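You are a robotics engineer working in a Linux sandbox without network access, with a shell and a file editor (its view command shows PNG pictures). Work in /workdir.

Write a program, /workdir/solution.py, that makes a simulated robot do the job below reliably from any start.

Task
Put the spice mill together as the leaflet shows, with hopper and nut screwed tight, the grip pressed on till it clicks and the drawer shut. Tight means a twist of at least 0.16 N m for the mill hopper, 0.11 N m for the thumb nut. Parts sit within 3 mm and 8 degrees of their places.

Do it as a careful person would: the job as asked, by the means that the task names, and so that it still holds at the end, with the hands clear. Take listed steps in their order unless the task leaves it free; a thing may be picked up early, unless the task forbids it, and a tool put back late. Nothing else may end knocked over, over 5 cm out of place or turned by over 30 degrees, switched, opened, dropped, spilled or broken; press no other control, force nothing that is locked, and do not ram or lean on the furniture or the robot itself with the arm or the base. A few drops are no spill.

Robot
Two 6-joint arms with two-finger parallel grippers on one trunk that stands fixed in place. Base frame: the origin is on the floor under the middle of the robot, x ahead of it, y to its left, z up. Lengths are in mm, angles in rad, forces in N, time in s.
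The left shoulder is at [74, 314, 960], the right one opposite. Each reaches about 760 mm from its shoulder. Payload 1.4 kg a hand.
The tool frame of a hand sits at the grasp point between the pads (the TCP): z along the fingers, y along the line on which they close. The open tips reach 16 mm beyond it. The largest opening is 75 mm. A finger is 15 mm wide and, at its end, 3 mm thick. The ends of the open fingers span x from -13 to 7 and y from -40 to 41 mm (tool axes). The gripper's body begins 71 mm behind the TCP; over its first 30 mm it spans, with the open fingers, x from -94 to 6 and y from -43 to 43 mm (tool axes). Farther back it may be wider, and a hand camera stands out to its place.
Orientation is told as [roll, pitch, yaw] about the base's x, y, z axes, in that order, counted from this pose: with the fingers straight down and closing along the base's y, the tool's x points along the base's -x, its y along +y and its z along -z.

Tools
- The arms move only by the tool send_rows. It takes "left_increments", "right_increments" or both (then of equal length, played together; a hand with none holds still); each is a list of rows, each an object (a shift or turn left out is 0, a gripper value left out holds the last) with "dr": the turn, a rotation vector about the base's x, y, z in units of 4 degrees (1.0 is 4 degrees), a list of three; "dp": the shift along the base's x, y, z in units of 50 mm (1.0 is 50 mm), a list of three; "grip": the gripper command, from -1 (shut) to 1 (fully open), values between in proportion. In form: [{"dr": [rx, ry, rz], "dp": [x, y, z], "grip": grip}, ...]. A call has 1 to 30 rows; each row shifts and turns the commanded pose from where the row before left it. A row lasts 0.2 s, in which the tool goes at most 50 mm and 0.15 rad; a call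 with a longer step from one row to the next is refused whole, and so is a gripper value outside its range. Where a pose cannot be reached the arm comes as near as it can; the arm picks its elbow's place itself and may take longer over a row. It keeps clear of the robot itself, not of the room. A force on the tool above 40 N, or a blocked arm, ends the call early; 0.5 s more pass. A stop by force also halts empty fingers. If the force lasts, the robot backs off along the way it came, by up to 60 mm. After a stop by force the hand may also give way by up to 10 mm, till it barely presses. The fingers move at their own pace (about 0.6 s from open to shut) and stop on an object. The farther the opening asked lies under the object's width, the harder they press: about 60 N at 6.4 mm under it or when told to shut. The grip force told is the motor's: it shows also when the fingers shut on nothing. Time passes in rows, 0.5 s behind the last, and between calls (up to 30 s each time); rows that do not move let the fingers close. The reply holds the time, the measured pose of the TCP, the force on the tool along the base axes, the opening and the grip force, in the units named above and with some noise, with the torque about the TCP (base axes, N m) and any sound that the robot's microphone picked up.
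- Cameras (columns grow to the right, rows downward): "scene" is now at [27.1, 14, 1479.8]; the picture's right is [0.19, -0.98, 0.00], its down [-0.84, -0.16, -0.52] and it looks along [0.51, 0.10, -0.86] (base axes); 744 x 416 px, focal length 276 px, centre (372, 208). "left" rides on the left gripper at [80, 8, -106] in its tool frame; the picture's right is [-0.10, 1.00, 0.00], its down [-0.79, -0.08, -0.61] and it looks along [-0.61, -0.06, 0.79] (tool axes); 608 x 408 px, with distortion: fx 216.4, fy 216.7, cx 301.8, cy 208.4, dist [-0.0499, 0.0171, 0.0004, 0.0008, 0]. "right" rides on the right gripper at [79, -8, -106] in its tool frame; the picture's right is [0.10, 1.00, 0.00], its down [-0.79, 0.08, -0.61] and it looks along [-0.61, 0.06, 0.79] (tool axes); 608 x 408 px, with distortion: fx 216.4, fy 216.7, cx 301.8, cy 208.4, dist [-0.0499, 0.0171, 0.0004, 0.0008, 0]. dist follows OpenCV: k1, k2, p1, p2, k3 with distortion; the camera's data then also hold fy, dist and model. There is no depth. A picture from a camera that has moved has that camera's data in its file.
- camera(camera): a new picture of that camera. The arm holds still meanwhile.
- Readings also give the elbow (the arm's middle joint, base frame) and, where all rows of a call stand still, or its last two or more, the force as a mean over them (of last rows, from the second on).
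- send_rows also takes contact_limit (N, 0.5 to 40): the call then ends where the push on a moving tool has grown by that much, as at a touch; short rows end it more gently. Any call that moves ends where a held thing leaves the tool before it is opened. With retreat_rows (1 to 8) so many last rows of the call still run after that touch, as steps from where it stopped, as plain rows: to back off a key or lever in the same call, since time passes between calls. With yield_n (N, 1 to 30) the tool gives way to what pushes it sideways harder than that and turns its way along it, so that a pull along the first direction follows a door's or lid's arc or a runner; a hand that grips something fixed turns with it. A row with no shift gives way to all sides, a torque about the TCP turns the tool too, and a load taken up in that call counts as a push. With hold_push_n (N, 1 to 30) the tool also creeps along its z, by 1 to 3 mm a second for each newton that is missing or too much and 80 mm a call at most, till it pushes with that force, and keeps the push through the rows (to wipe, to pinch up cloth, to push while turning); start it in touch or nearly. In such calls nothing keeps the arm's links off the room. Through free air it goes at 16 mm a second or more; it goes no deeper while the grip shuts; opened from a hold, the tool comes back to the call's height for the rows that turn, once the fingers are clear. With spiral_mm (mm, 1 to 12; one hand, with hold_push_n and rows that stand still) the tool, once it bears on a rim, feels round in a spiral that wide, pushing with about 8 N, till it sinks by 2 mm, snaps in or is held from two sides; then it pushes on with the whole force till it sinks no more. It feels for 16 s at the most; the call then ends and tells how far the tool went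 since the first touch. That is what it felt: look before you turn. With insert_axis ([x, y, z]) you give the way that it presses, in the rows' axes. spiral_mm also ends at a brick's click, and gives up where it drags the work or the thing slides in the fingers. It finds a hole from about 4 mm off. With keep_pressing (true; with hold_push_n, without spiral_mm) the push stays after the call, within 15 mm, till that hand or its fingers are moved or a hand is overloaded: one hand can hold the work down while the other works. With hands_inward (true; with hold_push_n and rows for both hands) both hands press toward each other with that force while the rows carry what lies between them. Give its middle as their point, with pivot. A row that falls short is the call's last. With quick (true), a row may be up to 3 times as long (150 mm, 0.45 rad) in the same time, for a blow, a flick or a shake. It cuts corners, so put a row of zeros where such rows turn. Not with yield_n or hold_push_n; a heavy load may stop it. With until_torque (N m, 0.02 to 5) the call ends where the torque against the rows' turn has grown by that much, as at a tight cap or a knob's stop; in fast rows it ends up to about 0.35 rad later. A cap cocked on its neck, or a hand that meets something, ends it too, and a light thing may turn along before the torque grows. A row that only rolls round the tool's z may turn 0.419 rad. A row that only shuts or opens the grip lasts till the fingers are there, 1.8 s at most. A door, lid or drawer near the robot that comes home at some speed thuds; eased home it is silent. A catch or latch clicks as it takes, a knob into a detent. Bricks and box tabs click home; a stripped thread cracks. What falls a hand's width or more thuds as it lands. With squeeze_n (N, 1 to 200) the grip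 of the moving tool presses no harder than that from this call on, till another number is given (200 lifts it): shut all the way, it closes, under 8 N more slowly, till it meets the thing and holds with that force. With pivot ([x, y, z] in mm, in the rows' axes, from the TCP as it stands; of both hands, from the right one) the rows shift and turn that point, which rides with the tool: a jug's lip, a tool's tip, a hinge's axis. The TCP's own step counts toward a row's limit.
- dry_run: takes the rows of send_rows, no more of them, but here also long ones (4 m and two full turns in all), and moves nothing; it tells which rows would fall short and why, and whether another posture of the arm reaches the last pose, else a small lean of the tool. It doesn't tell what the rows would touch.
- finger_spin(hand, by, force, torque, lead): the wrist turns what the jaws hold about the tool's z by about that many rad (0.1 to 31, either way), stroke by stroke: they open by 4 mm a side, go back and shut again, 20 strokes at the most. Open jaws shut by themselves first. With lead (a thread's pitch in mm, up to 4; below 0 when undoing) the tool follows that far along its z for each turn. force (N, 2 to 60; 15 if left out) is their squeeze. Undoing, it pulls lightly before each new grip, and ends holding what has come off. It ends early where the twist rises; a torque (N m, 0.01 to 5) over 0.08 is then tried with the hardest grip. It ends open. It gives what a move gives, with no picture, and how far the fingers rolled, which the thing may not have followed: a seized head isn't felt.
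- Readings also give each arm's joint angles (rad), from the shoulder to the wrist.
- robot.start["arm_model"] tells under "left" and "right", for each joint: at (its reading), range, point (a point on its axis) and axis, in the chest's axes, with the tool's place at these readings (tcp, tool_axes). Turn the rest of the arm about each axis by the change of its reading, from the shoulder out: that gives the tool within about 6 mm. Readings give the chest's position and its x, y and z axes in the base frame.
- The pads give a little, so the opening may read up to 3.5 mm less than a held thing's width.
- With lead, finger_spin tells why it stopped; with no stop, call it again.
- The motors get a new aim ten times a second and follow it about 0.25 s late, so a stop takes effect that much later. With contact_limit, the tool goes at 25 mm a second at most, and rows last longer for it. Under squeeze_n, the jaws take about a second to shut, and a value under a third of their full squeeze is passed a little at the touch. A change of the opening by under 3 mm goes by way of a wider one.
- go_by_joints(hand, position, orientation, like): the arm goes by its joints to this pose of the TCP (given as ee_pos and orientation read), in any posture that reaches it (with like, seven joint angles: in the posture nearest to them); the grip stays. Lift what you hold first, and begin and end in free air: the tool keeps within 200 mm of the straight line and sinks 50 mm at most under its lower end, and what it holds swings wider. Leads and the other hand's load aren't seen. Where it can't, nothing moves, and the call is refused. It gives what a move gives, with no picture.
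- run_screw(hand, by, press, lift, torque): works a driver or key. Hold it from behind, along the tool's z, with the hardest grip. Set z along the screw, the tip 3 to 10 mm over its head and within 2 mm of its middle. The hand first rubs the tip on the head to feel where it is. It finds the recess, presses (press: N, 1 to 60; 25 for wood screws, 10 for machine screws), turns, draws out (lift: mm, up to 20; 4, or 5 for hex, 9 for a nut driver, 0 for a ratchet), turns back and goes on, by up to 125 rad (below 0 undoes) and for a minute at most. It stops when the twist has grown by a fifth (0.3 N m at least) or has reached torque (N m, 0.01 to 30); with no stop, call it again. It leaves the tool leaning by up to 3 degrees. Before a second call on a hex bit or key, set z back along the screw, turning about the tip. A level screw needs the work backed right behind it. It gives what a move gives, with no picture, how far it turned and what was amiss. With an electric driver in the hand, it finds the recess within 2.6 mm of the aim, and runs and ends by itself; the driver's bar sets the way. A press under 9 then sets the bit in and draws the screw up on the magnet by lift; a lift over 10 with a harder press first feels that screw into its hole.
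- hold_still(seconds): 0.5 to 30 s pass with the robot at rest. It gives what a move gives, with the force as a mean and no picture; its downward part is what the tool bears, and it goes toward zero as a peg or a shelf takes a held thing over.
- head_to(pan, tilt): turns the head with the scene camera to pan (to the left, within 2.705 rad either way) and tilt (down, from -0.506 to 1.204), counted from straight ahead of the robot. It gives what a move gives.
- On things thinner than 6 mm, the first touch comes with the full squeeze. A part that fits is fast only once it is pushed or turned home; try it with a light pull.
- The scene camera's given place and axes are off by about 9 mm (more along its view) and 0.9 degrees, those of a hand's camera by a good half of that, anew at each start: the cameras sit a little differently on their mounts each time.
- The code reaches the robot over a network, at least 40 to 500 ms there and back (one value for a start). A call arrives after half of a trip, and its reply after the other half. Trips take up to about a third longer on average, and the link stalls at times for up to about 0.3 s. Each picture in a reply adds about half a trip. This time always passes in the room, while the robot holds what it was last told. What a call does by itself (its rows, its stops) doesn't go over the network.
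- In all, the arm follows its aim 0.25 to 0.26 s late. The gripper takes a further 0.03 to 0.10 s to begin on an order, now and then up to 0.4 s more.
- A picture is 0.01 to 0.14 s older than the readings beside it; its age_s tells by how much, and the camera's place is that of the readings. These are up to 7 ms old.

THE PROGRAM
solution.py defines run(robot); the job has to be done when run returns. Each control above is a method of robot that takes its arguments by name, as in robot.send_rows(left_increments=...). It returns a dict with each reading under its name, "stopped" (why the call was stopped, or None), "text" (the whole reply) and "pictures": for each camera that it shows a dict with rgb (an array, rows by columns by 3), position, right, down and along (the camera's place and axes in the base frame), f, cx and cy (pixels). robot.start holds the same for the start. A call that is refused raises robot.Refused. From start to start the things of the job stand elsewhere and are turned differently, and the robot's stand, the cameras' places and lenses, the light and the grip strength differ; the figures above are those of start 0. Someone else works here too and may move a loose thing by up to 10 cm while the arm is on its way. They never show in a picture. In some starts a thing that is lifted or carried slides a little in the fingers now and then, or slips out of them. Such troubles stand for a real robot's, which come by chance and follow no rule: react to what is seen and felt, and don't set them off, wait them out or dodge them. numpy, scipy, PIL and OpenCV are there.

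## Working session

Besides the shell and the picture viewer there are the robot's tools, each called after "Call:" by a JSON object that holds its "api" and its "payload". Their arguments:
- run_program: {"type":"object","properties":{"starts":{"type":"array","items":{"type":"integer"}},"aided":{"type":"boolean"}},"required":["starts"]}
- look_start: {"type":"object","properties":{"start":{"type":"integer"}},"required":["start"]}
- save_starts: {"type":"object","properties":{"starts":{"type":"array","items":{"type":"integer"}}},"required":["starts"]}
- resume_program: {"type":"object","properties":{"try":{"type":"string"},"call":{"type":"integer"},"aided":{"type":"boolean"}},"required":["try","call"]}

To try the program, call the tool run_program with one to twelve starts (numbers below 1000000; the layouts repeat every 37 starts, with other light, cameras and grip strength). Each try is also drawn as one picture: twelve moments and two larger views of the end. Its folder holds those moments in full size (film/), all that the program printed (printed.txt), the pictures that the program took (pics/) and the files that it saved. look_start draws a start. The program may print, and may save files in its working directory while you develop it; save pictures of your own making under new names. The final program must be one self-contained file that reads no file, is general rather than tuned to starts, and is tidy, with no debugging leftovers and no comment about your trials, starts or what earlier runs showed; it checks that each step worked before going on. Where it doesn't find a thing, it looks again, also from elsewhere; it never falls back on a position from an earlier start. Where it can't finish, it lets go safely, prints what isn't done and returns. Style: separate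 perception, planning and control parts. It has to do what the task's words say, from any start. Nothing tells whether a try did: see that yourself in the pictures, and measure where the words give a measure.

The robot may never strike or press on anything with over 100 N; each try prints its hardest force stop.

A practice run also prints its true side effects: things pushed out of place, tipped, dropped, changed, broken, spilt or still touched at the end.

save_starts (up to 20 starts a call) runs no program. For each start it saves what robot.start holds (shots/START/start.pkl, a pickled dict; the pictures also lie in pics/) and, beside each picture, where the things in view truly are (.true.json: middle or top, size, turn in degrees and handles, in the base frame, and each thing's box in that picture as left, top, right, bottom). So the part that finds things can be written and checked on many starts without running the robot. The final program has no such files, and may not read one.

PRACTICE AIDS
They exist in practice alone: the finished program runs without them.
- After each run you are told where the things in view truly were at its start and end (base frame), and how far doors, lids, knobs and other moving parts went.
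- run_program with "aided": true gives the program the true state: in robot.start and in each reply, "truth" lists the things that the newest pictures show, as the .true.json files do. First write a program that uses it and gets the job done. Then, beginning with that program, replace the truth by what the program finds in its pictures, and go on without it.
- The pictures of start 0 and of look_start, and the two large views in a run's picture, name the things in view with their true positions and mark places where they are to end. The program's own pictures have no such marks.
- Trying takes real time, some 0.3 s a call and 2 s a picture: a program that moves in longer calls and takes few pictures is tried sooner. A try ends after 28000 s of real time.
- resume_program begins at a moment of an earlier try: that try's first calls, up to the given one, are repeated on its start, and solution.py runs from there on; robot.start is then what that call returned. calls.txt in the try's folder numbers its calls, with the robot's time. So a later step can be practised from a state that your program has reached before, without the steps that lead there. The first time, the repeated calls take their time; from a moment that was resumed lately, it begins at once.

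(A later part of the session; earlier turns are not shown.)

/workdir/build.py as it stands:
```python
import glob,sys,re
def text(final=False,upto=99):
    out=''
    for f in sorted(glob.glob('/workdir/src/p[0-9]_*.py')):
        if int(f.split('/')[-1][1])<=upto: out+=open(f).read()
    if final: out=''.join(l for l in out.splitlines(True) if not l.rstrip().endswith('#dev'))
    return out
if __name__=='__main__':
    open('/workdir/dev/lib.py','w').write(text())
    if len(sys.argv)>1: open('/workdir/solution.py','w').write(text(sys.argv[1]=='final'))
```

```bash
cd /workdir && cat src/p6_job.py
```

```text
# ======================================================================================
# The job
# ======================================================================================

FOUND = 0.55
TIME_LIMIT = 3000.0
PARKED = {name: tool([220, 500 * side, 1010]) for name, side in SIDES.items()}
# Room above the table that the hands leave alone while things may be anywhere in it.
LOW_CLUTTER = Shape(box((-230, 260), (-520, 520), (0, 62), UNKNOWN))
HIGH_CLUTTER = Shape(box((-230, 260), (-520, 520), (0, 135), UNKNOWN))
AROUND = Shape(box((-110, 110), (-110, 110), (-60, 60), UNKNOWN))
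SEARCH_PATTERN = [(0, 0), (0, 0), (-2.2, 0), (2.2, 0), (0, 2), (0, -2)] + [
    tuple(radius * level(angle)[:2]) for radius in (3.6, 5.5) for angle in (0, 3.1, 1, 4.2, 2.1, 5.2)]


class Mover:
    """Takes the arms from place to place among the things."""

    def __init__(self, body, world):
        self.body, self.world, self.whim = body, world, 0.0

    def space(self, arm, *without, clutter=None, parked=False, whim=0.0):
        other = self.body.other(arm)
        balls = other.kin.balls(other.kin.inverse(PARKED[other.name]), 75) if parked else other.balls()
        extra = [(clutter, self.world.board)] if clutter else []
        return Space(arm.kin, self.world.board, self.world.things(*without) + extra, balls, whim)

    def spaces(self, *without):
        """Each arm's room while the other one is parked."""
        return {name: self.space(arm, *without, parked=True, whim=self.whim)
                for name, arm in self.body.arms.items()}

    def travel(self, arm, frame, clutter=None):
        goal = arm.kin.inverse(frame)
        if norm((goal - arm.q) * JOINT_LEVERS) < 25 and frame is PARKED[arm.name]:
            return
        if arm.kin.slack(goal) < 0:
            raise Setback(f"the {arm.name} arm can't reach its next pose")
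        route = self.space(arm, clutter=clutter).route(arm.q, goal, arm.gap, arm.load())
        if route is None:
            raise Setback(f"no free way for the {arm.name} arm")
        for posture in route:
            arm.swing_to(posture)

    def reach(self, arm, frame, clutter):
        """Travels to a pose that can be done without; tells whether the arm got there."""
        try:
            self.travel(arm, frame, clutter)
        except Setback:
            return False
        return True

    def park(self, *arms):
        for arm in arms or self.body.arms.values():
            self.travel(arm, PARKED[arm.name])

    def open(self, arm, gap):
        """Sets the opening of empty fingers, and first takes them away from what they might touch."""
        gaps = np.linspace(arm.gap, gap, 4) if abs(gap - arm.gap) > 1.5 else ()
        if any(min(self.space(arm).clearances(arm.q[None], between)) < 6 for between in gaps):
            self.park(arm)
        arm.open(gap)

    def rise(self, arm, height):
        """Goes straight up by this much, or as far as the arm reaches."""
        frames = shifted(arm.pose, np.linspace(0, height, int(height / 20) + 2)[1:, None] * Z)
        frames = frames[arm.kin.slack(arm.kin.inverse(frames)) > 0]
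        if len(frames):
            arm.glide(*frames, pace=20)
            arm.learn_sag(0.9 if arm.part else 0.5)


class Observer:
    """Keeps the world up to date by looking."""

    def __init__(self, body, world, mover):
        self.body, self.world, self.mover = body, world, mover
        self.last_seen, self.missed_at = {}, {part: [] for part in PARTS}

    def survey(self):
        """Finds board and case, calibrates cameras and arms on them, and finds the parts."""
        world = self.world
        self.mover.park()
        self.find_furniture()
        self.calibrate()
        world.loose[spindle] = Fit(world.board @ BLOCK_ON_BOARD @ pose(BLOCK_FLOOR * Z),
                                   floor=BOARD_TOP + BLOCK_FLOOR, play=0.02)
        views = []
        for name, arm in self.body.arms.items():
            for aside in (130, 310):
                views += self.look_at(apply(world.board, [10, SIDES[name] * aside, 0]), 270, 0, [arm])
            self.mover.travel(arm, PARKED[name], LOW_CLUTTER)
        views.append(self.body.look("scene"))
        for part in (drawer, hopper, cover, crank, collar, nut, grip, ring):
            self.find_in(views, part)

    def find_furniture(self):
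        body, world = self.body, self.world
        for clear, head in itertools.product((0.74, 0.55), (None, (0.3, 0.9), (-0.3, 0.9), (0.1, 1.05))):
            if head:
                body.turn_head(*head)
            body.calibration = None
            view = body.look("scene")
            board = find_board(view)
            calibration = Calibration({name: arm.kin for name, arm in body.arms.items()},
                                      levelled(board.frame), levelled(board.frame))
            calibration.add("scene", "board", Sighting(view, BOARD, board, (0.3, 0.0005)))
            calibration.solve(2)
            body.calibration, world.board = calibration, calibration.places["board"]
            case = self.find_case(body.place(view, "scene"))
            spy.log("board %.2f case %.2f" % (board.support, case.score))  #dev
            if board.support > clear and case.score > FOUND:
                calibration.first["case"] = levelled(case.frame)
                calibration.add("scene", "case", Sighting(view, CASE, case, (0.3, 0.0005)))
                calibration.solve(1)
                world.board, world.case = calibration.places["board"], calibration.places["case"]
                return
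        raise Impasse("the board with the mill's case is not to be seen")

    def find_case(self, view):
        world = self.world
        ways = [(rotation, BOARD_TOP, 0.004, 1) for rotation in about(2, TURNS)]
        shape, members = world.mill()
        return locate([view], shape, lambda point: ways, (world.board, *TABLE),
                      world.things(*members, *world.mounted), 2)

    def calibrate(self):
        body, world, calibration = self.body, self.world, self.body.calibration
        taken = []
        for name, arm in body.arms.items():
            space = self.mover.space(arm, clutter=HIGH_CLUTTER)
            frames = calibration_views(space, apply(world.case, CASE.middle), 5)
            views, gaps = [], []
            for index, (frame, gap) in enumerate(zip(frames, (75, 50, 25, 8, 75))):
                arm.open(gap)
                self.mover.reach(arm, frame, HIGH_CLUTTER)
                view = body.look(name)
                prior = spread(18, 0.06) if index < 3 else spread(8, 0.04)
                fit = track(view, CASE, calibration.places["case"], prior, [], 16)
                spy.log("cal %s %.2f" % (name, fit.score), 2)  #dev
                if fit.score > FOUND:
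                    calibration.add(name, "case", Sighting(view, CASE, fit))
                    calibration.solve(1)
                views.append(view)
                gaps.append(round(arm.gap, 1))
            calibration.add(name, "fingers", find_fingers(views, gaps, arm.kin.given_mount))
            taken += [(name, view) for view in views]
            self.mover.travel(arm, PARKED[name], HIGH_CLUTTER)
        calibration.solve(2)
        for name, view in taken:
            view.frame = calibration.camera(name, view.given)
            fit = refine([(view, BOARD, [(CASE, calibration.places["case"])])],
                         calibration.places["board"], spread(2, 0.004), (3, 2, 1.3, 0.9))
            calibration.add(name, "board", Sighting(view, BOARD, fit))
        misfits = calibration.solve(2)
        world.board, world.case = calibration.places["board"], calibration.places["case"]
        spy.calibrated(body, world, misfits)  #dev

    def mind_the_time(self):
        if self.body.readings["time"] > TIME_LIMIT:
            raise Impasse("it takes too long")

    def look_at(self, point, reach, bearing, arms=None):
        """A picture of a point by the hand that is best placed for it; none if neither can."""
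        self.mind_the_time()
        arms = arms or list(self.body.arms.values())
        options = [(*lookout(self.mover.space(arm, clutter=LOW_CLUTTER, parked=True), point, reach, bearing), arm)
                   for arm in arms]
        _, frame, arm = min(options, key=lambda option: option[0] + norm(option[2].pose[:3, 3] - point) / 600)
        if frame is None:
            return []
        self.mover.park(self.body.other(arm))
        if arm.part is None:
            self.mover.open(arm, 75)
        return [self.body.look(arm.name)] if self.mover.reach(arm, frame, LOW_CLUTTER) else []

    def find_in(self, views, part):
        """Looks for a part in pictures; places where a close look did not show it count for less."""
        world = self.world

        def ways(point):
            trust = 0.85 ** sum(norm((point - place)[:2]) < 45 for place in self.missed_at[part])
            return [(*way, odds * trust) for *way, odds in ways_to_lie(part, world.board, point)]

        fit = locate(views, part.shape, ways, (world.board, *TABLE), world.things(part))
        spy.found(world, part, fit, "find")  #dev
        if fit.score > part.clear:
            world.loose[part] = replace(fit, odds=max(fit.odds, 0.9))
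        return fit.score > part.clear

    def search(self, part):
        """Looks for a part around where it was last, and then all over the table from several sides."""
        world, near, views = self.world, self.last_seen.get(part), []
        by_mill = near is not None and norm((near - world.case[:3, 3])[:2]) < 130
        if by_mill and self.find_on_mill(part):
            return
        spots = [(apply(world.board, [x, y, 0]), bearing) for bearing in (0.6, -0.6)
                 for x, y in ((0, 280), (0, -280), (-90, 0), (130, 180), (130, -180))]
        if near is not None:
            near, bearing = np.r_[near[:2], BOARD_TOP], CHANCE.uniform(-0.3, 0.3)
            spots = [(near, bearing + 0.45)] + sorted(spots, key=lambda spot: norm(spot[0] - near))
            views = self.look_at(near, 230, bearing - 0.45)
        for count, (point, bearing) in enumerate(spots):
            views = views[-1:] + self.look_at(point, 230, bearing)
            if self.find_in(views, part) or (count == (0 if by_mill else 5) and self.find_on_case(part)):
                return

    def lose(self, part):
        self.last_seen[part] = apply(self.world.loose.pop(part).frame, part.shape.middle)

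    def look_on_mill(self, part):
        """A fresh look for a part on its way into the mill; the fit is in the case's frame."""
        world = self.world
        for view in self.look_at(apply(world.case @ world.seat(part), part.shape.middle), 210, 0):
            return self.sight_mounted(view, self.sight_mill(view), part)
        return Fit(world.seat(part))

    def find_on_mill(self, part):
        """Looks whether a lost part has stayed on its way into the mill, or dropped into place."""
        world, fit = self.world, self.look_on_mill(part)
        off = (fit.frame - world.seat(part))[:3, 3]
        spy.log("on mill? %s %.2f %s" % (part.name, fit.score, off.round(1)))  #dev
        turned = world.screwed.pop(part, 0.0)
        if fit.score < part.clear - 0.13:
            return False
        if part is drawer:
            world.mounted[part] = shifted(drawer.seat, off[1] * Y)
        elif norm(off) < 2.5 and not part.thread and part is not grip:
            world.mounted[part] = world.seat(part)
        else:
            world.loose[part] = Fit(world.case @ fit.frame, play=0.05)
            if part.thread and (turned > 2 * np.pi or norm(off) < part.thread.length + 3.5):
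                world.screwed[part] = turned
        return True

    def find_on_case(self, part):
        """Looks whether a lost part has fallen onto the top of the case."""
        world = self.world
        top = shifted(world.case, CASE_TOP.high[2] * Z)
        ways = [(rotation, top[2, 3], play, odds)
                for rotation, _, play, odds in ways_to_lie(part, world.board, world.board[:3, 3])]
        views = [view for bearing in (0.7, -0.7) for view in self.look_at(top[:3, 3], 230, bearing)]
        fit = locate(views, part.shape, lambda point: ways, (top, CASE_TOP.low[:2], CASE_TOP.high[:2]),
                     world.things(part))
        spy.found(world, part, fit, "on case?")  #dev
        if fit.score > part.clear + 0.05:
            world.loose[part] = fit
        return part in world.loose

    def check_table(self):
        """Makes sure with the head camera that the things are where they were last seen, and
        searches for those that are not."""
        world = self.world
        self.mind_the_time()
        self.mover.park()
        view = self.body.look("scene")
        self.follow_board(view)
        shape, members = world.mill()
        mill = track(view, shape, world.case, spread((3, 3, 1), (0.005, 0.005, 0.03)), world.things(*members), 2)
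        moved = step_between(world.case, mill.frame, world.case[:3, 3])
        spy.log("mill in scene %.2f %s %.1f" % (mill.score, moved[:3].round(1), np.degrees(moved[5])), 2)  #dev
        if mill.score < FOUND or norm(moved[:2]) > 5 or abs(moved[5]) > 0.035:
            self.refind_case(view)
        for part, fit in list(world.loose.items()):
            others = world.things(part)
            if part is spindle or fit.floor is None or visibility(view, part.shape, fit.frame, others) < 0.8:
                continue
            spy.log("  still %s %.2f" % (part.name, overlap(view, part.shape, fit.frame, others, 3)), 3)  #dev
            if overlap(view, part.shape, fit.frame, others, 3) < 0.15:
                spy.log("GONE " + part.name)  #dev
                self.lose(part)
        for part in PARTS:
            if not world.knows(part):
                self.search(part)

    def follow_board(self, view):
        """If the board has slid, so has all that stands on it."""
        world = self.world
        fit = refine([(view, BOARD, world.things())], world.board, spread((10, 10, 0.01), (1e-4, 1e-4, 0.02)),
                     (5, 4, 3, 2, 1.3, 0.9))
        moved = step_between(world.board, fit.frame, world.board[:3, 3])
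        spy.log("board in scene %.2f %s %.1f" % (fit.support, moved[:3].round(1), np.degrees(moved[5])), 2)  #dev
        if fit.support > 0.4 and norm(moved[:2]) + 200 * abs(moved[5]) > 4:
            spy.log("BOARD MOVED")  #dev
            motion = levelled(fit.frame) @ inv(world.board)
            world.board, world.case = motion @ world.board, motion @ world.case
            for loose in world.loose.values():
                if loose.floor != TABLE_TOP:
                    loose.frame = motion @ loose.frame

    def refind_case(self, scene):
        world = self.world
        shape, members = world.mill()
        fit = self.find_case(scene)
        spy.log("REFIND CASE %.2f" % fit.score)  #dev
        if fit.score > FOUND:
            world.case = levelled(fit.frame)
        for bearing in (0, 0.6):
< truncated lines 301-652 >
...out = drawer.seat[1, 3] - world.mounted[drawer][1, 3]
            name, grasp, left = plan_shutting(self.mover.spaces(drawer), world.case, out)
            if name is None:
                raise Impasse("the drawer's knob is out of reach")
            arm = self.body.arms[name]
            self.mover.park(self.body.other(arm))
            self.mover.open(arm, max(grasp.gap, 55))
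            self.mover.travel(arm, shifted(world.case @ world.mounted[drawer] @ grasp.frame, HOVER * Z))
            view = self.body.look(name)
            case = observer.sight_mill(view)
            fit = observer.sight_mounted(view, case, drawer)
            spy.log("knob %s gap %.0f p%.0f left %.0f: seen %.2f %s, thought out %.1f" % (name, grasp.gap, np.degrees(grasp.pitch), left, fit.score, fit.frame[:3, 3].round(1), out))  #dev
            point = np.array(grasp.hold.point)
            at = apply(fit.frame if fit.score > 0.4 else world.mounted[drawer], point) - point
            out = self.push_drawer(arm, case, at, grasp, left)
            shut = not left and out < 3.5
            world.mounted[drawer] = drawer.seat if shut else shifted(drawer.seat, -max(out, 2) * Y)
            self.mover.rise(arm, HOVER)
            if shut:
                return
        raise Setback("the drawer doesn't shut")

    def push_drawer(self, arm, case, at, grasp, left):
        """Pushes the drawer from this place until it is `left` short of shut; gives how far out it stays."""
        if grasp.gap:
            self.pinch(arm, drawer, case @ pose(at), grasp)
        else:
            self.come_down(arm, case @ pose(at - 5 * Y) @ grasp.frame, 0)
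        held = arm.grasp if arm.part else grasp.frame
        depths = np.linspace(at[1] + 3, drawer.seat[1, 3] + (-left if left else 12), 5)
        heights = drawer.seat[2, 3] + np.array([1, 2, 2, 2, 2 if left else 5])
        arm.glide(*(case @ pose(np.c_[0 * depths, depths, heights]) @ held), pace=6)
        out = drawer.seat[1, 3] - (inv(case) @ arm.pose @ inv(held))[1, 3]
        spy.log("pushed: out %.1f F %s" % (out, arm.reading("ft_force")))  #dev
        if arm.part:
            arm.release()
        else:
            arm.glide(shifted(arm.pose, -8 * case[:3, 1]))
        return out

    def hover(self, arm, end):
        """Takes the held part to just above where it goes onto the mill."""
        spy.fault(self, arm, end)  #dev
        self.carry(arm, shifted(end, (arm.part.entry + 30) * Z))
        arm.settle(shifted(end, (arm.part.entry + 14) * Z) @ arm.grasp, 4)

    @staticmethod
    def probes(arm):
        """Small shifts to try in turn where a part meets an edge."""
        ahead = level(heading(-arm.pose[:3, 0]))
        return np.array(SEARCH_PATTERN) @ [ahead, np.cross(Z, ahead)]

    def put_on(self, arm, end):
        """Takes the held part over the mill and lets it down, feeling about where it meets an
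        edge.  Gives the pose in which it has come to rest.  The nut sinks so little that it takes
        a picture to tell."""
        part = arm.part
        self.hover(arm, end)
        _, seat = self.line_up(arm, part.entry + 14)
        landing, top = part.thread.length if part.thread else 0, part.entry + 4
        for count, shift in enumerate(self.probes(arm)):
            self.descend(arm, shifted(seat, shift), top, landing)
            spy.log("  lower %s: %.1f F %s" % (SEARCH_PATTERN[count], self.height(arm, seat), arm.reading("ft_force")))  #dev
            if part is crank and 3 < self.height(arm, seat) < 18:
                self.find_square(arm, shifted(seat, shift))
            if part is nut or self.beside(arm, seat) or (self.height(arm, seat) > landing + 2.8 and count % 4 < 2):
                _, seat = self.sight_seat(arm)
                spy.log("  seen at %s" % (arm.held_pose - seat)[:3, 3].round(1))  #dev
            if self.beside(arm, seat):
                spy.log("BESIDE")  #dev
                self.mover.rise(arm, max(6, part.entry + 14 - self.height(arm, seat)))
                _, seat = self.line_up(arm, part.entry + 14)
            elif self.height(arm, seat) < landing + part.leeway:
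                return shifted(seat, self.height(arm, seat) * Z)
            top = min(self.height(arm, seat) + 4, part.entry + 4)
            arm.glide(shifted(arm.pose, 6 * Z))
        raise Setback(f"the {part.name} doesn't go down to its seat")

    def press_on(self, arm, end):
        """Feels for the crank's pin with the grip, lightly as the crank turns away at a push, and
        presses harder and harder until it clicks.  Gives the pose in which the grip is fast."""
        self.hover(arm, end)
        for shift in self.probes(arm):
            _, seat = self.line_up(arm, grip.entry + 12)
            seated = shifted(seat, shift) @ arm.grasp
            arm.settle(shifted(seated, (grip.entry + 4) * Z))
            arm.glide(shifted(seated, 9 * Z), pace=5)
            spy.log("  touch %s: %.1f F %s" % (shift.round(1), self.height(arm, seat), arm.reading("ft_force")))  #dev
            if self.height(arm, seat) < 14.5:
                arm.glide(shifted(seated, -5 * Z), pace=5)
                spy.log("  down: %.1f F %s" % (self.height(arm, seat), arm.reading("ft_force")))  #dev
            for force in (6, 10, 14):
                if -3.5 < self.height(arm, seat) < 14.5 and not self.body.clicked:
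                    arm.press(force)
                    spy.log("  press %d: %.1f F %s" % (force, self.height(arm, seat), arm.reading("ft_force")))  #dev
            arm.relax()
            if self.body.clicked or (abs(self.height(arm, seat)) < 4 and not self.comes_off(arm)):
                return shifted(seat, min(self.height(arm, seat), 2) * Z)
            arm.glide(shifted(arm.pose, (grip.entry + 12 - self.height(arm, seat)) * Z), pace=8)
        raise Setback("the grip doesn't click onto its pin")

    @staticmethod
    def height(arm, seat):
        return (arm.held_pose - seat)[2, 3]

    @staticmethod
    def beside(arm, seat):
        return norm((arm.held_pose - seat)[:2, 3]) > 9

    def descend(self, arm, seat, top, bottom):
        """Lets the held part straight down between two heights, or until something holds it up."""
        arm.settle(shifted(seat, top * Z) @ arm.grasp)
        for height in np.linspace(top, bottom, int((top - bottom) / 25) + 2)[1:]:
            arm.glide(shifted(seat, (height - 6 * (height == bottom)) * Z) @ arm.grasp, pace=6)
            if self.height(arm, seat) > height + 4:
                break

    def find_square(self, arm, seat):
        """Turns the crank to and fro on the spindle's square until it drops, and back again."""
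        seated, axis, angle = seat @ arm.grasp, seat[:3, 3], 0.0
        low, high = self.mover.space(arm).free_turn(shifted(seated, 8 * Z), axis, arm.gap, 0.1)
        for end in (min(high, 0.9), max(low, -0.9), min(high, 1.7), max(low, -1.7), 0.0):
            dropped = self.height(arm, seat) < 8
            end = 0.0 if dropped else end
            angles = np.linspace(angle, end, int(abs(end - angle) / (0.14 if dropped else 0.06)) + 2)
            arm.glide(*revolved(shifted(seated, (-2 if dropped else 5) * Z), angles, axis))
            spy.log("  square %.2f: %.1f" % (end, self.height(arm, seat)))  #dev
            angle = end
            if self.height(arm, seat) > 22:
                return
            if end == 0:
                break
        arm.glide(shifted(seated, -6 * Z))

    def fasten(self, arm, rest):
        """Makes the held part fast where it rests on the mill and lets go of it.  What hasn't been felt
        to be tight or heard to click is checked by sight."""
        world, part = self.world, arm.part
        if part.thread:
            self.screw(arm, rest)
        world.mounted[part] = world.seat(part)
        if part is grip:
            self.swing_crank(arm)
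        arm.release()
        view = None if part.thread or part is grip else self.body.look(arm.name)
        self.mover.rise(arm, max(35, BOARD_TOP + 205 - arm.pose[2, 3]) if spindle in world.mounted else 40)
        if view:
            self.verify(view, part)

    def screw(self, arm, rest):
        """Screws the held part tight.  For the nut the other hand steadies the crank, and afterwards
        takes it back by as much as it has given way."""
        world, part, start = self.world, arm.part, rest @ arm.grasp
        world.screwed.setdefault(part, 0.0)
        helper = self.steady_crank(arm) if part is nut else None
        steadied = helper and helper.pose
        low, high = self.mover.space(arm).free_turn(start, rest[:3, 3], min(75, arm.width + 13))
        spy.log("strokes %.2f %.2f" % (low, high))  #dev
        if high - low < 0.4:
            raise Setback(f"there is no room to turn the {part.name}")
        tight = Screwing(arm, start, rest[:3, 3], max(low, -2.0), min(high, 2.0), world.screwed).run()
        if not tight:
            if part is hopper and self.comes_off(arm):
                del world.screwed[part]
            raise Setback(f"the {part.name} doesn't get tight")
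        if helper:
            arm.release()
            helper.glide(steadied, pace=6)
            helper.open(36)
            helper.glide(helper.pose @ pose(-HOVER * Z))

    @staticmethod
    def comes_off(arm):
        """Whether a light pull lifts the held part.  Not for the nut: the spindle would come along."""
        before = arm.pose[2, 3]
        arm.glide(shifted(arm.pose, 14 * Z))
        arm.relax()
        return arm.pose[2, 3] > before + 6

    def steady_crank(self, arm):
        """Puts the other hand's fingers on both sides of the crank's end."""
        world, helper = self.world, self.body.other(arm)
        spaces = {arm.name: self.mover.space(arm), helper.name: self.mover.space(helper)}
        _, _, frame, _ = plan_steadying(spaces, world.case @ world.mounted[crank], arm.name)
        if frame is None:
            raise Setback("the crank can't be steadied")
        on_crank = inv(world.case @ world.mounted[crank]) @ frame
        helper.open(44)
        self.mover.travel(helper, frame @ pose(-HOVER * Z))
        case = self.observer.look_at_crank(helper)
        frame = case @ world.mounted[crank] @ on_crank
        helper.open(36)
        helper.settle(frame @ pose(-22 * Z), 2.5)
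        helper.settle(frame, 1.8)
        helper.open(23)
        return helper

    def swing_crank(self, arm):
        """Takes the crank round by its grip toward the direction that the leaflet shows."""
        world = self.world
        for _ in range(3):
            start, axis = arm.pose, self.observer.look_at_crank(arm)[:3, 3]
            angle = np.clip(crank_way(world), *self.mover.space(arm, crank, grip).free_turn(start, axis, 44))
            if abs(angle) < 0.02:
                break
            arm.glide(*revolved(start, np.linspace(0, angle, int(abs(angle) / 0.1) + 2)[1:], axis))
            world.crank_turn += wrap(heading(arm.held_pose[:3, 3] - axis)
                                     - heading((start @ inv(arm.grasp))[:3, 3] - axis))
            world.mounted.update({part: world.seat(part) for part in (crank, grip)})
            spy.log("swung to %.1f" % np.degrees(world.crank_turn))  #dev

    def point_crank(self):
        """Takes new holds on the grip for as long as the crank points elsewhere than on the leaflet."""
        world, mover = self.world, self.mover
        for _ in range(4):
            name, grasp = plan_swing(mover.spaces(crank, grip), world) if abs(world.crank_turn) > 0.1 else (None, None)
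            if name is None:
                return
            spy.log("SWING %s p%.0f from %.0f" % (name, np.degrees(grasp.pitch), np.degrees(world.crank_turn)))  #dev
            arm = self.body.arms[name]
            mover.park(self.body.other(arm))
            mover.open(arm, 50)
            mover.travel(arm, shifted(world.case @ world.seat(grip) @ grasp.frame, HOVER * Z))
            planned, case = world.crank_turn, self.observer.look_at_crank(arm)
            if abs(wrap(world.crank_turn - planned)) < 0.2:
                self.pinch(arm, grip, case @ world.seat(grip), grasp)
                self.swing_crank(arm)
                arm.release()
                mover.rise(arm, HOVER)

    def verify(self, view, part):
        """Checks in a picture that a part sits on its seat; if not, it counts as loose or lost."""
        world, observer = self.world, self.observer
        case = observer.sight_mill(view)
        fit = observer.sight_mounted(view, case, part)
        spy.verified(world, part, fit, (fit.frame - world.seat(part))[:3, 3], angle_between(fit.frame[:3, 2], Z))  #dev
        if observer.sight_crank(view, case) if part is crank else self.is_seated(part, fit):
            return
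        fit = observer.look_on_mill(part)
        spy.verified(world, part, fit, (fit.frame - world.seat(part))[:3, 3], angle_between(fit.frame[:3, 2], Z))  #dev
        if not self.is_seated(part, fit):
            del world.mounted[part]
            if fit.score > part.clear - 0.13:
                world.loose[part] = Fit(world.case @ fit.frame, play=0.05)
            raise Setback(f"the {part.name} is not on its seat")

    def is_seated(self, part, fit):
        """A faint sighting shows that a part is there, but only a clear one how high it sits."""
        too_high = (fit.frame - self.world.seat(part))[2, 3] > 3.7
        return fit.score > part.clear - 0.22 and not (too_high and fit.score > FOUND)

    def inspect(self):
        """A last look at the drawer, which is shut again if it has crept out."""
        world, observer = self.world, self.observer
        front = apply(world.case @ drawer.seat, KNOB[0].point)
        arm = min(self.body.arms.values(), key=lambda arm: abs(unit(front - arm.kin.base) @ world.case[:3, 1] - 0.3))
        for view in observer.look_at(front, 220, 0, [arm]):
            fit = observer.sight_mounted(view, observer.sight_mill(view), drawer)
            out = (drawer.seat - fit.frame)[1, 3]
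            spy.log("INSPECT drawer %.2f out %.1f" % (fit.score, out))  #dev
            if fit.score > 0.4 and out > 4:
                world.mounted[drawer] = shifted(drawer.seat, -out * Y)
                self.shut_drawer()

    def stand_clear(self):
        """Empties the hands and takes them away from the things."""
        try:
            self.free_hands()
        except (Setback, Impasse):
            pass
        for arm in self.body.arms.values():
            try:
                self.mover.park(arm)
            except Setback:
                self.mover.rise(arm, 60)


def run(robot):
    assembler = Assembler(robot)
    try:
        assembler.assemble()
        print("The spice mill is put together.")
    except (Impasse, Setback, robot.Refused) as reason:
        missing = ", ".join(part.name for part in PARTS if part not in assembler.done)
        print(f"Not finished: {reason}. Not done: {missing or 'shutting the drawer'}.")
    assembler.stand_clear()
    spy.end(assembler)  #dev
```

```bash
cd /workdir && sed -n 298,655p src/p6_job.py
```

```text
        if fit.score > FOUND:
            world.case = levelled(fit.frame)
        for bearing in (0, 0.6):
            for view in self.look_at(apply(world.case, CASE.middle), 260, bearing):
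                fit = track(view, shape, world.case, spread((5, 5, 1), (0.004, 0.004, 0.04)), world.things(*members))
                if fit.score > FOUND:
                    world.case = levelled(fit.frame)
                    return
        raise Impasse("the mill's case is not to be found")

    def sight_lying(self, arm, part):
        """A close look at a loose part; tells whether it still lies as it was thought to."""
        world, view = self.world, self.body.look(arm.name)
        known, others = world.loose[part], world.things(part)
        if part in world.screwed:
            known.frame = self.sight_mill(view) @ world.on_thread(part)
            return True
        fit = sharpened(view, part.shape, rest_on_floor(view, part.shape, known, others), others)
        spy.found(world, part, fit, "close")  #dev
        if fit.floor is not None and (part is not spindle or fit.score < part.clear):
            middle = apply(inv(world.board) @ known.frame, part.shape.middle)[:2]
            reach = 12 if fit.score > part.clear else 50
            rival = locate([view], part.shape, lambda point: ways_to_lie(part, world.board, point),
                           (world.board, middle - reach, middle + reach), others, 2)
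            rival = rival if rival.frame is None else sharpened(view, part.shape, rival, others)
            if rival.score > 1.06 * fit.score:
                fit = rival
                spy.found(world, part, fit, "RIVAL")  #dev
        before = fit  #dev
        fit = right_way_up(view, part, fit, others)
        if before is not fit: spy.log("FLIPPED %.2f > %.2f" % (before.support, fit.support))  #dev
        if fit.score < part.clear - (0.15 if fit.support > 0.7 else 0.05):
            self.missed_at[part].append(apply(known.frame, part.shape.middle))
            self.lose(part)
            return False
        world.loose[part] = fit
        return True

    def sight_held(self, arm, view):
        """Finds how the part sits in the fingers, which it may have slid in."""
        part, expected, others = arm.part, arm.held_pose, self.world.things()
        closing = arm.pose[:3, 1]
        ahead = unit(np.cross(closing, Z))
        axes = np.array([ahead, closing, np.cross(ahead, closing)]).T
        lever = apply(expected, part.shape.middle) - apply(arm.pose, 8 * Z)
        fit = rated(refine([(view, part.shape, others)], expected,
                           spread((2.5, 0.5, 3), (0.012, 0.03, 0.012), axes, lever)), view, part.shape, others)
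        slid = track(view, part.shape, expected, spread((3, 0.5, 6), (0.02, 0.2, 0.03), axes, lever), others)
        spy.held(self.world, arm, expected, fit, slid)  #dev
        fit = slid if slid.score > 1.05 * fit.score else fit
        if fit.score > 0.35:
            arm.grasp = inv(right_way_up(view, part, fit, others).frame) @ arm.pose

    def sight_mill(self, view):
        """The case's pose as the arm that took this picture has it from there."""
        world = self.world
        shape, members = world.mill()
        others = world.things(*members) + [(arm.part.shape, arm.held_pose)
                                           for arm in self.body.arms.values() if arm.part]
        fit = refine([(view, shape, others)], world.case, spread(2.0, (0.003, 0.003, 0.015)),
                     (4, 3, 2, 1.3, 0.9, 0.8))
        spy.mill(world, None, fit)  #dev
        if fit.support < 0.5 and visibility(view, CASE, world.case, others) < 0.15:
            return world.case
        if fit.support < 0.5:
            wide = track(view, shape, world.case, spread((8, 8, 2), (0.003, 0.003, 0.08)), others, 5)
            spy.mill(world, None, wide)  #dev
            if wide.support > fit.support + 0.1:
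                fit, world.case = wide, levelled(wide.frame)
        if fit.support < 0.35:
            raise Setback("the mill is not where it was")
        return fit.frame

    def sight_mounted(self, view, case, part):
        """Finds a part anywhere on its way into its seat; the fit is in the case's frame."""
        others, way = self.world.things(part, case=case), -Y if part is drawer else Z
        seats = case @ shifted(self.world.seat(part) @ self.world.droop(part),
                               np.arange(0, part.entry + 1, 6)[:, None] * way)
        seats = sorted(seats[1:], key=lambda seat: -overlap(view, part.shape, seat, others, 2))[:2] + [seats[0]]
        prior = spread(1.5 + 2 * abs(way), 0.04, case[:3, :3])
        fit = max((rated(refine([(view, part.shape, others)], seat, prior, (4, 3, 2, 1.3, 0.9, 0.8)),
                         view, part.shape, others) for seat in seats), key=lambda fit: fit.score)
        fit.frame = inv(case) @ fit.frame
        return fit

    def sight_crank(self, view, case):
        """Finds which way the mounted crank points; tells whether it is seen on its seat."""
        world = self.world
        seats = case @ spun(np.radians(np.arange(-60, 61, 3))) @ world.seat(crank) @ world.droop(crank)
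        fit = best_of(view, CRANK, seats, lambda seat: spread(0.7, (0.01, 0.025, 0.03), seat[:3, :3],
                                                              seat[:3, :3] @ CRANK.middle),
                      world.things(crank, grip, case=case))
        spy.crank(world, case, fit)  #dev
        if fit.support > 0.5:
            world.mounted[crank] = inv(case) @ fit.frame
            world.crank_turn = heading(world.mounted[crank][:3, 0])
        return fit.support > 0.5

    def look_at_crank(self, arm):
        """Finds the crank's direction with this hand's camera; gives the case's pose as seen."""
        view = self.body.look(arm.name)
        case = self.sight_mill(view)
        self.sight_crank(view, case)
        if grip in self.world.mounted:
            self.world.mounted[grip] = self.world.seat(grip)
        return case


class Assembler:
    """Does the steps of the leaflet one by one, and checks each."""

    def __init__(self, robot):
        self.body, self.world = Body(robot), World()
        self.mover = Mover(self.body, self.world)
        self.observer = Observer(self.body, self.world, self.mover)
        self.done = []
        spy.job = self  #dev

    def assemble(self):
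        for arm in self.body.arms.values():
            arm.open(75)
        self.persist(self.observer.survey)
        for part in PARTS:
            self.body.clicked = False
            self.persist(self.install, part)
            self.done.append(part)
        self.persist(self.point_crank)
        self.persist(self.inspect)

    def persist(self, step, *parts):
        """Repeats a step until it has worked, and sorts things out after each setback."""
        for setbacks in range(8):
            self.mover.whim = 1.5 * (setbacks > 1)
            try:
                if setbacks:
                    self.free_hands()
                return step(*parts)
            except Setback as setback:
                print(f"Trying again: {setback}.")
                spy.setback(setback)  #dev
        raise Impasse("too many setbacks")

    def free_hands(self):
        """Puts down what the hands hold, or lets go of it where it is fast, and lifts them off."""
        world = self.world
        for part in world.screwed.keys() - world.mounted.keys():
            world.loose.pop(part, None)
            self.observer.last_seen[part] = world.case[:3, 3]
        if self.body.clicked and nut in self.done:
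            world.mounted[grip] = world.seat(grip)
        for arm in sorted(self.body.arms.values(), key=lambda arm: arm.part is None):
            if arm.part in world.screwed or arm.part in world.mounted:
                arm.release()
            if arm.part:
                self.mover.rise(arm, self.lift_for(arm.part, arm.held_pose))
                self.put_away(arm)
            elif arm.pose[2, 3] < BOARD_TOP + 215:
                arm.open(min(75, arm.gap + 16))
                self.mover.rise(arm, 60)

    def install(self, part):
        """Brings a part to its seat, by as many moves as that takes."""
        world = self.world
        for _ in range(10):
            if part in world.mounted:
                return self.shut_drawer() if part is drawer else None
            self.observer.check_table()
            if part in world.mounted:
                continue
            if part not in world.loose:
                raise Setback(f"the {part.name} is not to be found")
            move = self.plan(part)
            spy.move(move)  #dev
            arm = self.body.arms[move.arm]
            if not self.take(arm, move):
                continue
            if move.part in world.screwed:
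                self.fasten(arm, arm.held_pose)
                continue
            self.mover.rise(arm, self.lift_for(move.part, move.start))
            if not move.mounts:
                self.put_down(arm, move.end)
            elif part is drawer:
                self.insert_drawer(arm, move.end)
            elif part is grip:
                self.fasten(arm, self.press_on(arm, move.end))
            else:
                self.fasten(arm, self.put_on(arm, move.end))
        raise Setback(f"the {part.name} doesn't get to the mill")

    def lift_for(self, part, frame):
        """How far a part has to rise to come free of whatever guides it."""
        local = inv(self.world.case) @ frame
        seat = self.world.seat(part)
        if norm((local - seat)[:2, 3]) < 25 and part is not drawer:
            return max(HOVER, seat[2, 3] + part.entry + 15 - local[2, 3])
        return HOVER

    def plan(self, part):
        """The next move toward mounting a part, which may be to set another one aside."""
        world, mover = self.world, self.mover
        in_lane = [other for other, fit in world.loose.items() if part is drawer
                   and other not in (drawer, spindle) and world.in_lane(other.shape, fit.frame)]
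        spaces = goals = mover.spaces(part)
        if part is crank:
            world.crank_turn = plan_crank_turn(spaces, world)
        if part is nut:
            _, name, _, beside = plan_steadying(spaces, world.case @ world.mounted[crank])
            goals = {name: beside} if name else spaces
        here = pose(apply(world.loose[part].frame, part.shape.middle))
        ranges = {other: norm(apply(inv(here) @ fit.frame, other.shape.middle)) for other, fit in world.loose.items()}
        neighbours = [other for other in sorted(ranges, key=ranges.get)
                      if other not in (part, spindle) and ranges[other] < 130]
        for moved in in_lane + [part] + neighbours:
            for spare in (9.0, 4.5):
                lift = self.lift_for(moved, world.loose[moved].frame)
                move = (plan_move(spaces, world, part, lift, goals, spare=spare) if moved is part else
                        plan_move(mover.spaces(moved), world, moved, lift, avoid=[(AROUND, here)], spare=spare))
                if move:
                    return move
        self.observer.lose(part)
        raise Setback(f"there is no way to take the {part.name} where it seems to lie")

    def take(self, arm, move):
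        """Takes hold as planned; False if the part turns out to lie so that a new plan is due."""
        world, part, grasp = self.world, move.part, move.grasp
        self.mover.park(self.body.other(arm))
        self.mover.open(arm, max(grasp.gap, 50))
        self.mover.travel(arm, shifted(move.start @ grasp.frame, HOVER * Z))
        if not self.observer.sight_lying(arm, part):
            return False
        found = world.loose[part].frame
        found = aligned(move.start, found) if part.is_round else found
        change = step_between(move.start, found, apply(found, part.shape.middle))
        floor, free = self.mover.space(arm, part).clearances(arm.kin.inverse(found @ grasp.frame)[None], grasp.gap)
        if norm(change[:3]) > 18 or norm(change[3:]) > 0.3 or not (floor[0] > -3 and free[0] > 0):
            return False
        self.pinch(arm, part, found, grasp, max(0, -floor[0]))
        self.observer.lose(part)
        return True

    @staticmethod
    def come_down(arm, target, gap):
        """Lowers the empty hand onto a pose; gives by how much it misses that."""
        arm.open(gap)
        arm.settle(shifted(target, 20 * Z), 2.0)
        arm.glide(target, pace=7)
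        if 1.8 < norm((arm.pose - target)[:3, 3]) < 8:
            arm.learn_sag()
            arm.glide(target)
        miss = (arm.pose - target)[:3, 3]
        if norm(miss) > 4.5:
            raise Setback("the fingers met something on their way down")
        return miss

    def pinch(self, arm, part, frame, grasp, higher=0.0):
        """Comes down on a part from above and shuts the fingers on it."""
        target = shifted(frame @ grasp.frame, higher * Z)
        miss = self.come_down(arm, target, grasp.gap)
        in_tool = target[:3, :3].T @ (miss + higher * Z)
        arm.close_on(part, grasp.frame @ pose(in_tool * [1, 0, 1]), grasp.hold.width)
        spy.picked(self.world, arm, miss)  #dev

    def carry(self, arm, frame):
        """Takes the held part to a pose in free air."""
        part = arm.part
        try:
            self.mover.travel(arm, frame @ arm.grasp)
        finally:
            self.observer.last_seen[part] = arm.pose[:3, 3]

    def put_down(self, arm, rest):
        world, part = self.world, arm.part
        self.carry(arm, shifted(rest, 35 * Z))
        self.observer.sight_held(arm, self.body.look(arm.name))
        target = (aligned(arm.held_pose, rest) if part.is_round else rest) @ arm.grasp
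        if arm.kin.slack(arm.kin.inverse(target)) < 0:
            target = shifted(arm.pose, (BOARD_TOP - apply(arm.held_pose, part.shape.corners)[:, 2].min()) * Z)
        arm.settle(shifted(target, 10 * Z), 2.5)
        arm.glide(shifted(target, -3 * Z), pace=5)
        upright = rest[2, 2] > 0.99
        world.loose[part] = Fit(target @ inv(arm.grasp), floor=BOARD_TOP, play=0.004 if upright else 0.1)
        arm.release()
        self.mover.rise(arm, HOVER)
        if not upright:
            self.observer.sight_lying(arm, part)

    def put_away(self, arm):
        """Lays the held part on the nearest free spot that the arm can reach with it."""
        part = arm.part
        rests = np.concatenate([rest_poses(self.world, part, [roll])
                                for roll in (0,) * (part is not spindle) + part.rolls])
        rests = variants(part, rests).reshape(-1, 4, 4)
        grasp = Grasp(part.holds[0], 0, min(75, arm.width + 14), arm.grasp)
        costs = pick_costs(self.mover.space(arm), [grasp], rests, (0, HOVER), 0.75)[0]
        costs += norm(rests[:, :3, 3] - arm.pose[:3, 3], axis=1) / 200 + 3 * (1 - rests[:, 2, 2])
        if not np.isfinite(costs).any():
            raise Impasse(f"no place to put the {part.name} down")
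        self.put_down(arm, rests[costs.argmin()])

    def sight_seat(self, arm):
        """Looks at the held part and the mill.  Gives the case's pose as seen, and the pose that
        the part is to go to: its seat, or for the drawer the start of its way in."""
        world, part, view = self.world, arm.part, self.body.look(arm.name)
        self.observer.sight_held(arm, view)
        case = self.observer.sight_mill(view)
        goal = case @ world.seat(part)
        if arm.held_pose[2, 2] < 0.5:
            raise Setback(f"the {part.name} is the wrong way up")
        if part is drawer:
            goal = drawer_way(case, drawer_side(world.case, arm.kin))[0]
        if part is grip:
            self.observer.sight_crank(view, case)
            goal[:3, 3] = apply(case @ world.mounted[crank], (grip.seat - crank.seat)[:3, 3])
        return case, aligned(arm.held_pose, goal) if part.is_round else goal

    def line_up(self, arm, height):
        """Holds the part this high over its goal, and looks until a picture shows it there."""
        for _ in range(3):
            case, goal = self.sight_seat(arm)
            change = step_between(arm.held_pose, shifted(goal, height * Z), arm.pose[:3, 3])
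            if norm(change[:2]) < 6 and abs(change[2]) < 8 and norm(change[3:]) < 0.07:
                break
            arm.settle(shifted(goal, height * Z) @ arm.grasp, 2.5)
        return case, goal

    def insert_drawer(self, arm, start):
        """Slides the drawer into its opening as far as the fingers that hold it allow."""
        world = self.world
        self.carry(arm, shifted(start, HOVER * Z))
        arm.settle(shifted(start, 20 * Z) @ arm.grasp, 3)
        for _ in range(3):
            case, _ = self.line_up(arm, 20)
            way = drawer_way(case, drawer_side(world.case, arm.kin)) @ arm.grasp
            free = np.isfinite(self.mover.space(arm).costs(way, 75))
            way = way[:7 + int(free[7]) + int(free[7:].all())]
            arm.settle(shifted(way[0], 3 * Z))
            for stretch in (way[:7], way[6:]):
                arm.glide(*stretch[:-1], shifted(stretch[-1], 2 * case[:3, 1]), pace=3.5)
                out = drawer.seat[1, 3] - (inv(case) @ arm.held_pose)[1, 3]
                if out > DRAWER.high[1] - 15 or len(way) == 7:
                    break
            spy.log("drawer out %.1f way %d F %s" % (out, len(way), arm.reading("ft_force")))  #dev
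            if out < DRAWER.high[1] - 15:
                world.mounted[drawer] = shifted(drawer.seat, -out * Y)
                arm.release()
                return self.mover.rise(arm, HOVER)
            arm.glide(shifted(arm.pose, -8 * case[:3, 1]), way[0], shifted(way[0], 20 * Z), pace=6)
        raise Setback("the drawer doesn't go into its opening")

    def shut_drawer(self):
        """Pushes the drawer in by its knob until it stops where it is shut."""
        world, observer = self.world, self.observer
        for _ in range(4):
            out = drawer.seat[1, 3] - world.mounted[drawer][1, 3]
            name, grasp, left = plan_shutting(self.mover.spaces(drawer), world.case, out)
            if name is None:
                raise Impasse("the drawer's knob is out of reach")
```

```bash
cd /workdir && cp -r src /tmp/src_bak8 && python3 build.py dev && python3 dev/names.py | grep -v "unused local"; cat dev/par.sh; nproc
```

```text
stored, never read set()
lines 2787 longest 120
cd /workdir; python3 build.py; cd dev; export OMP_NUM_THREADS=1 OPENBLAS_NUM_THREADS=1
f=$1; shift
python3 $f 0 "$@" > o1.txt 2>&1 &
python3 $f 1 "$@" > o2.txt 2>&1
wait; cat o1.txt o2.txt
2
```

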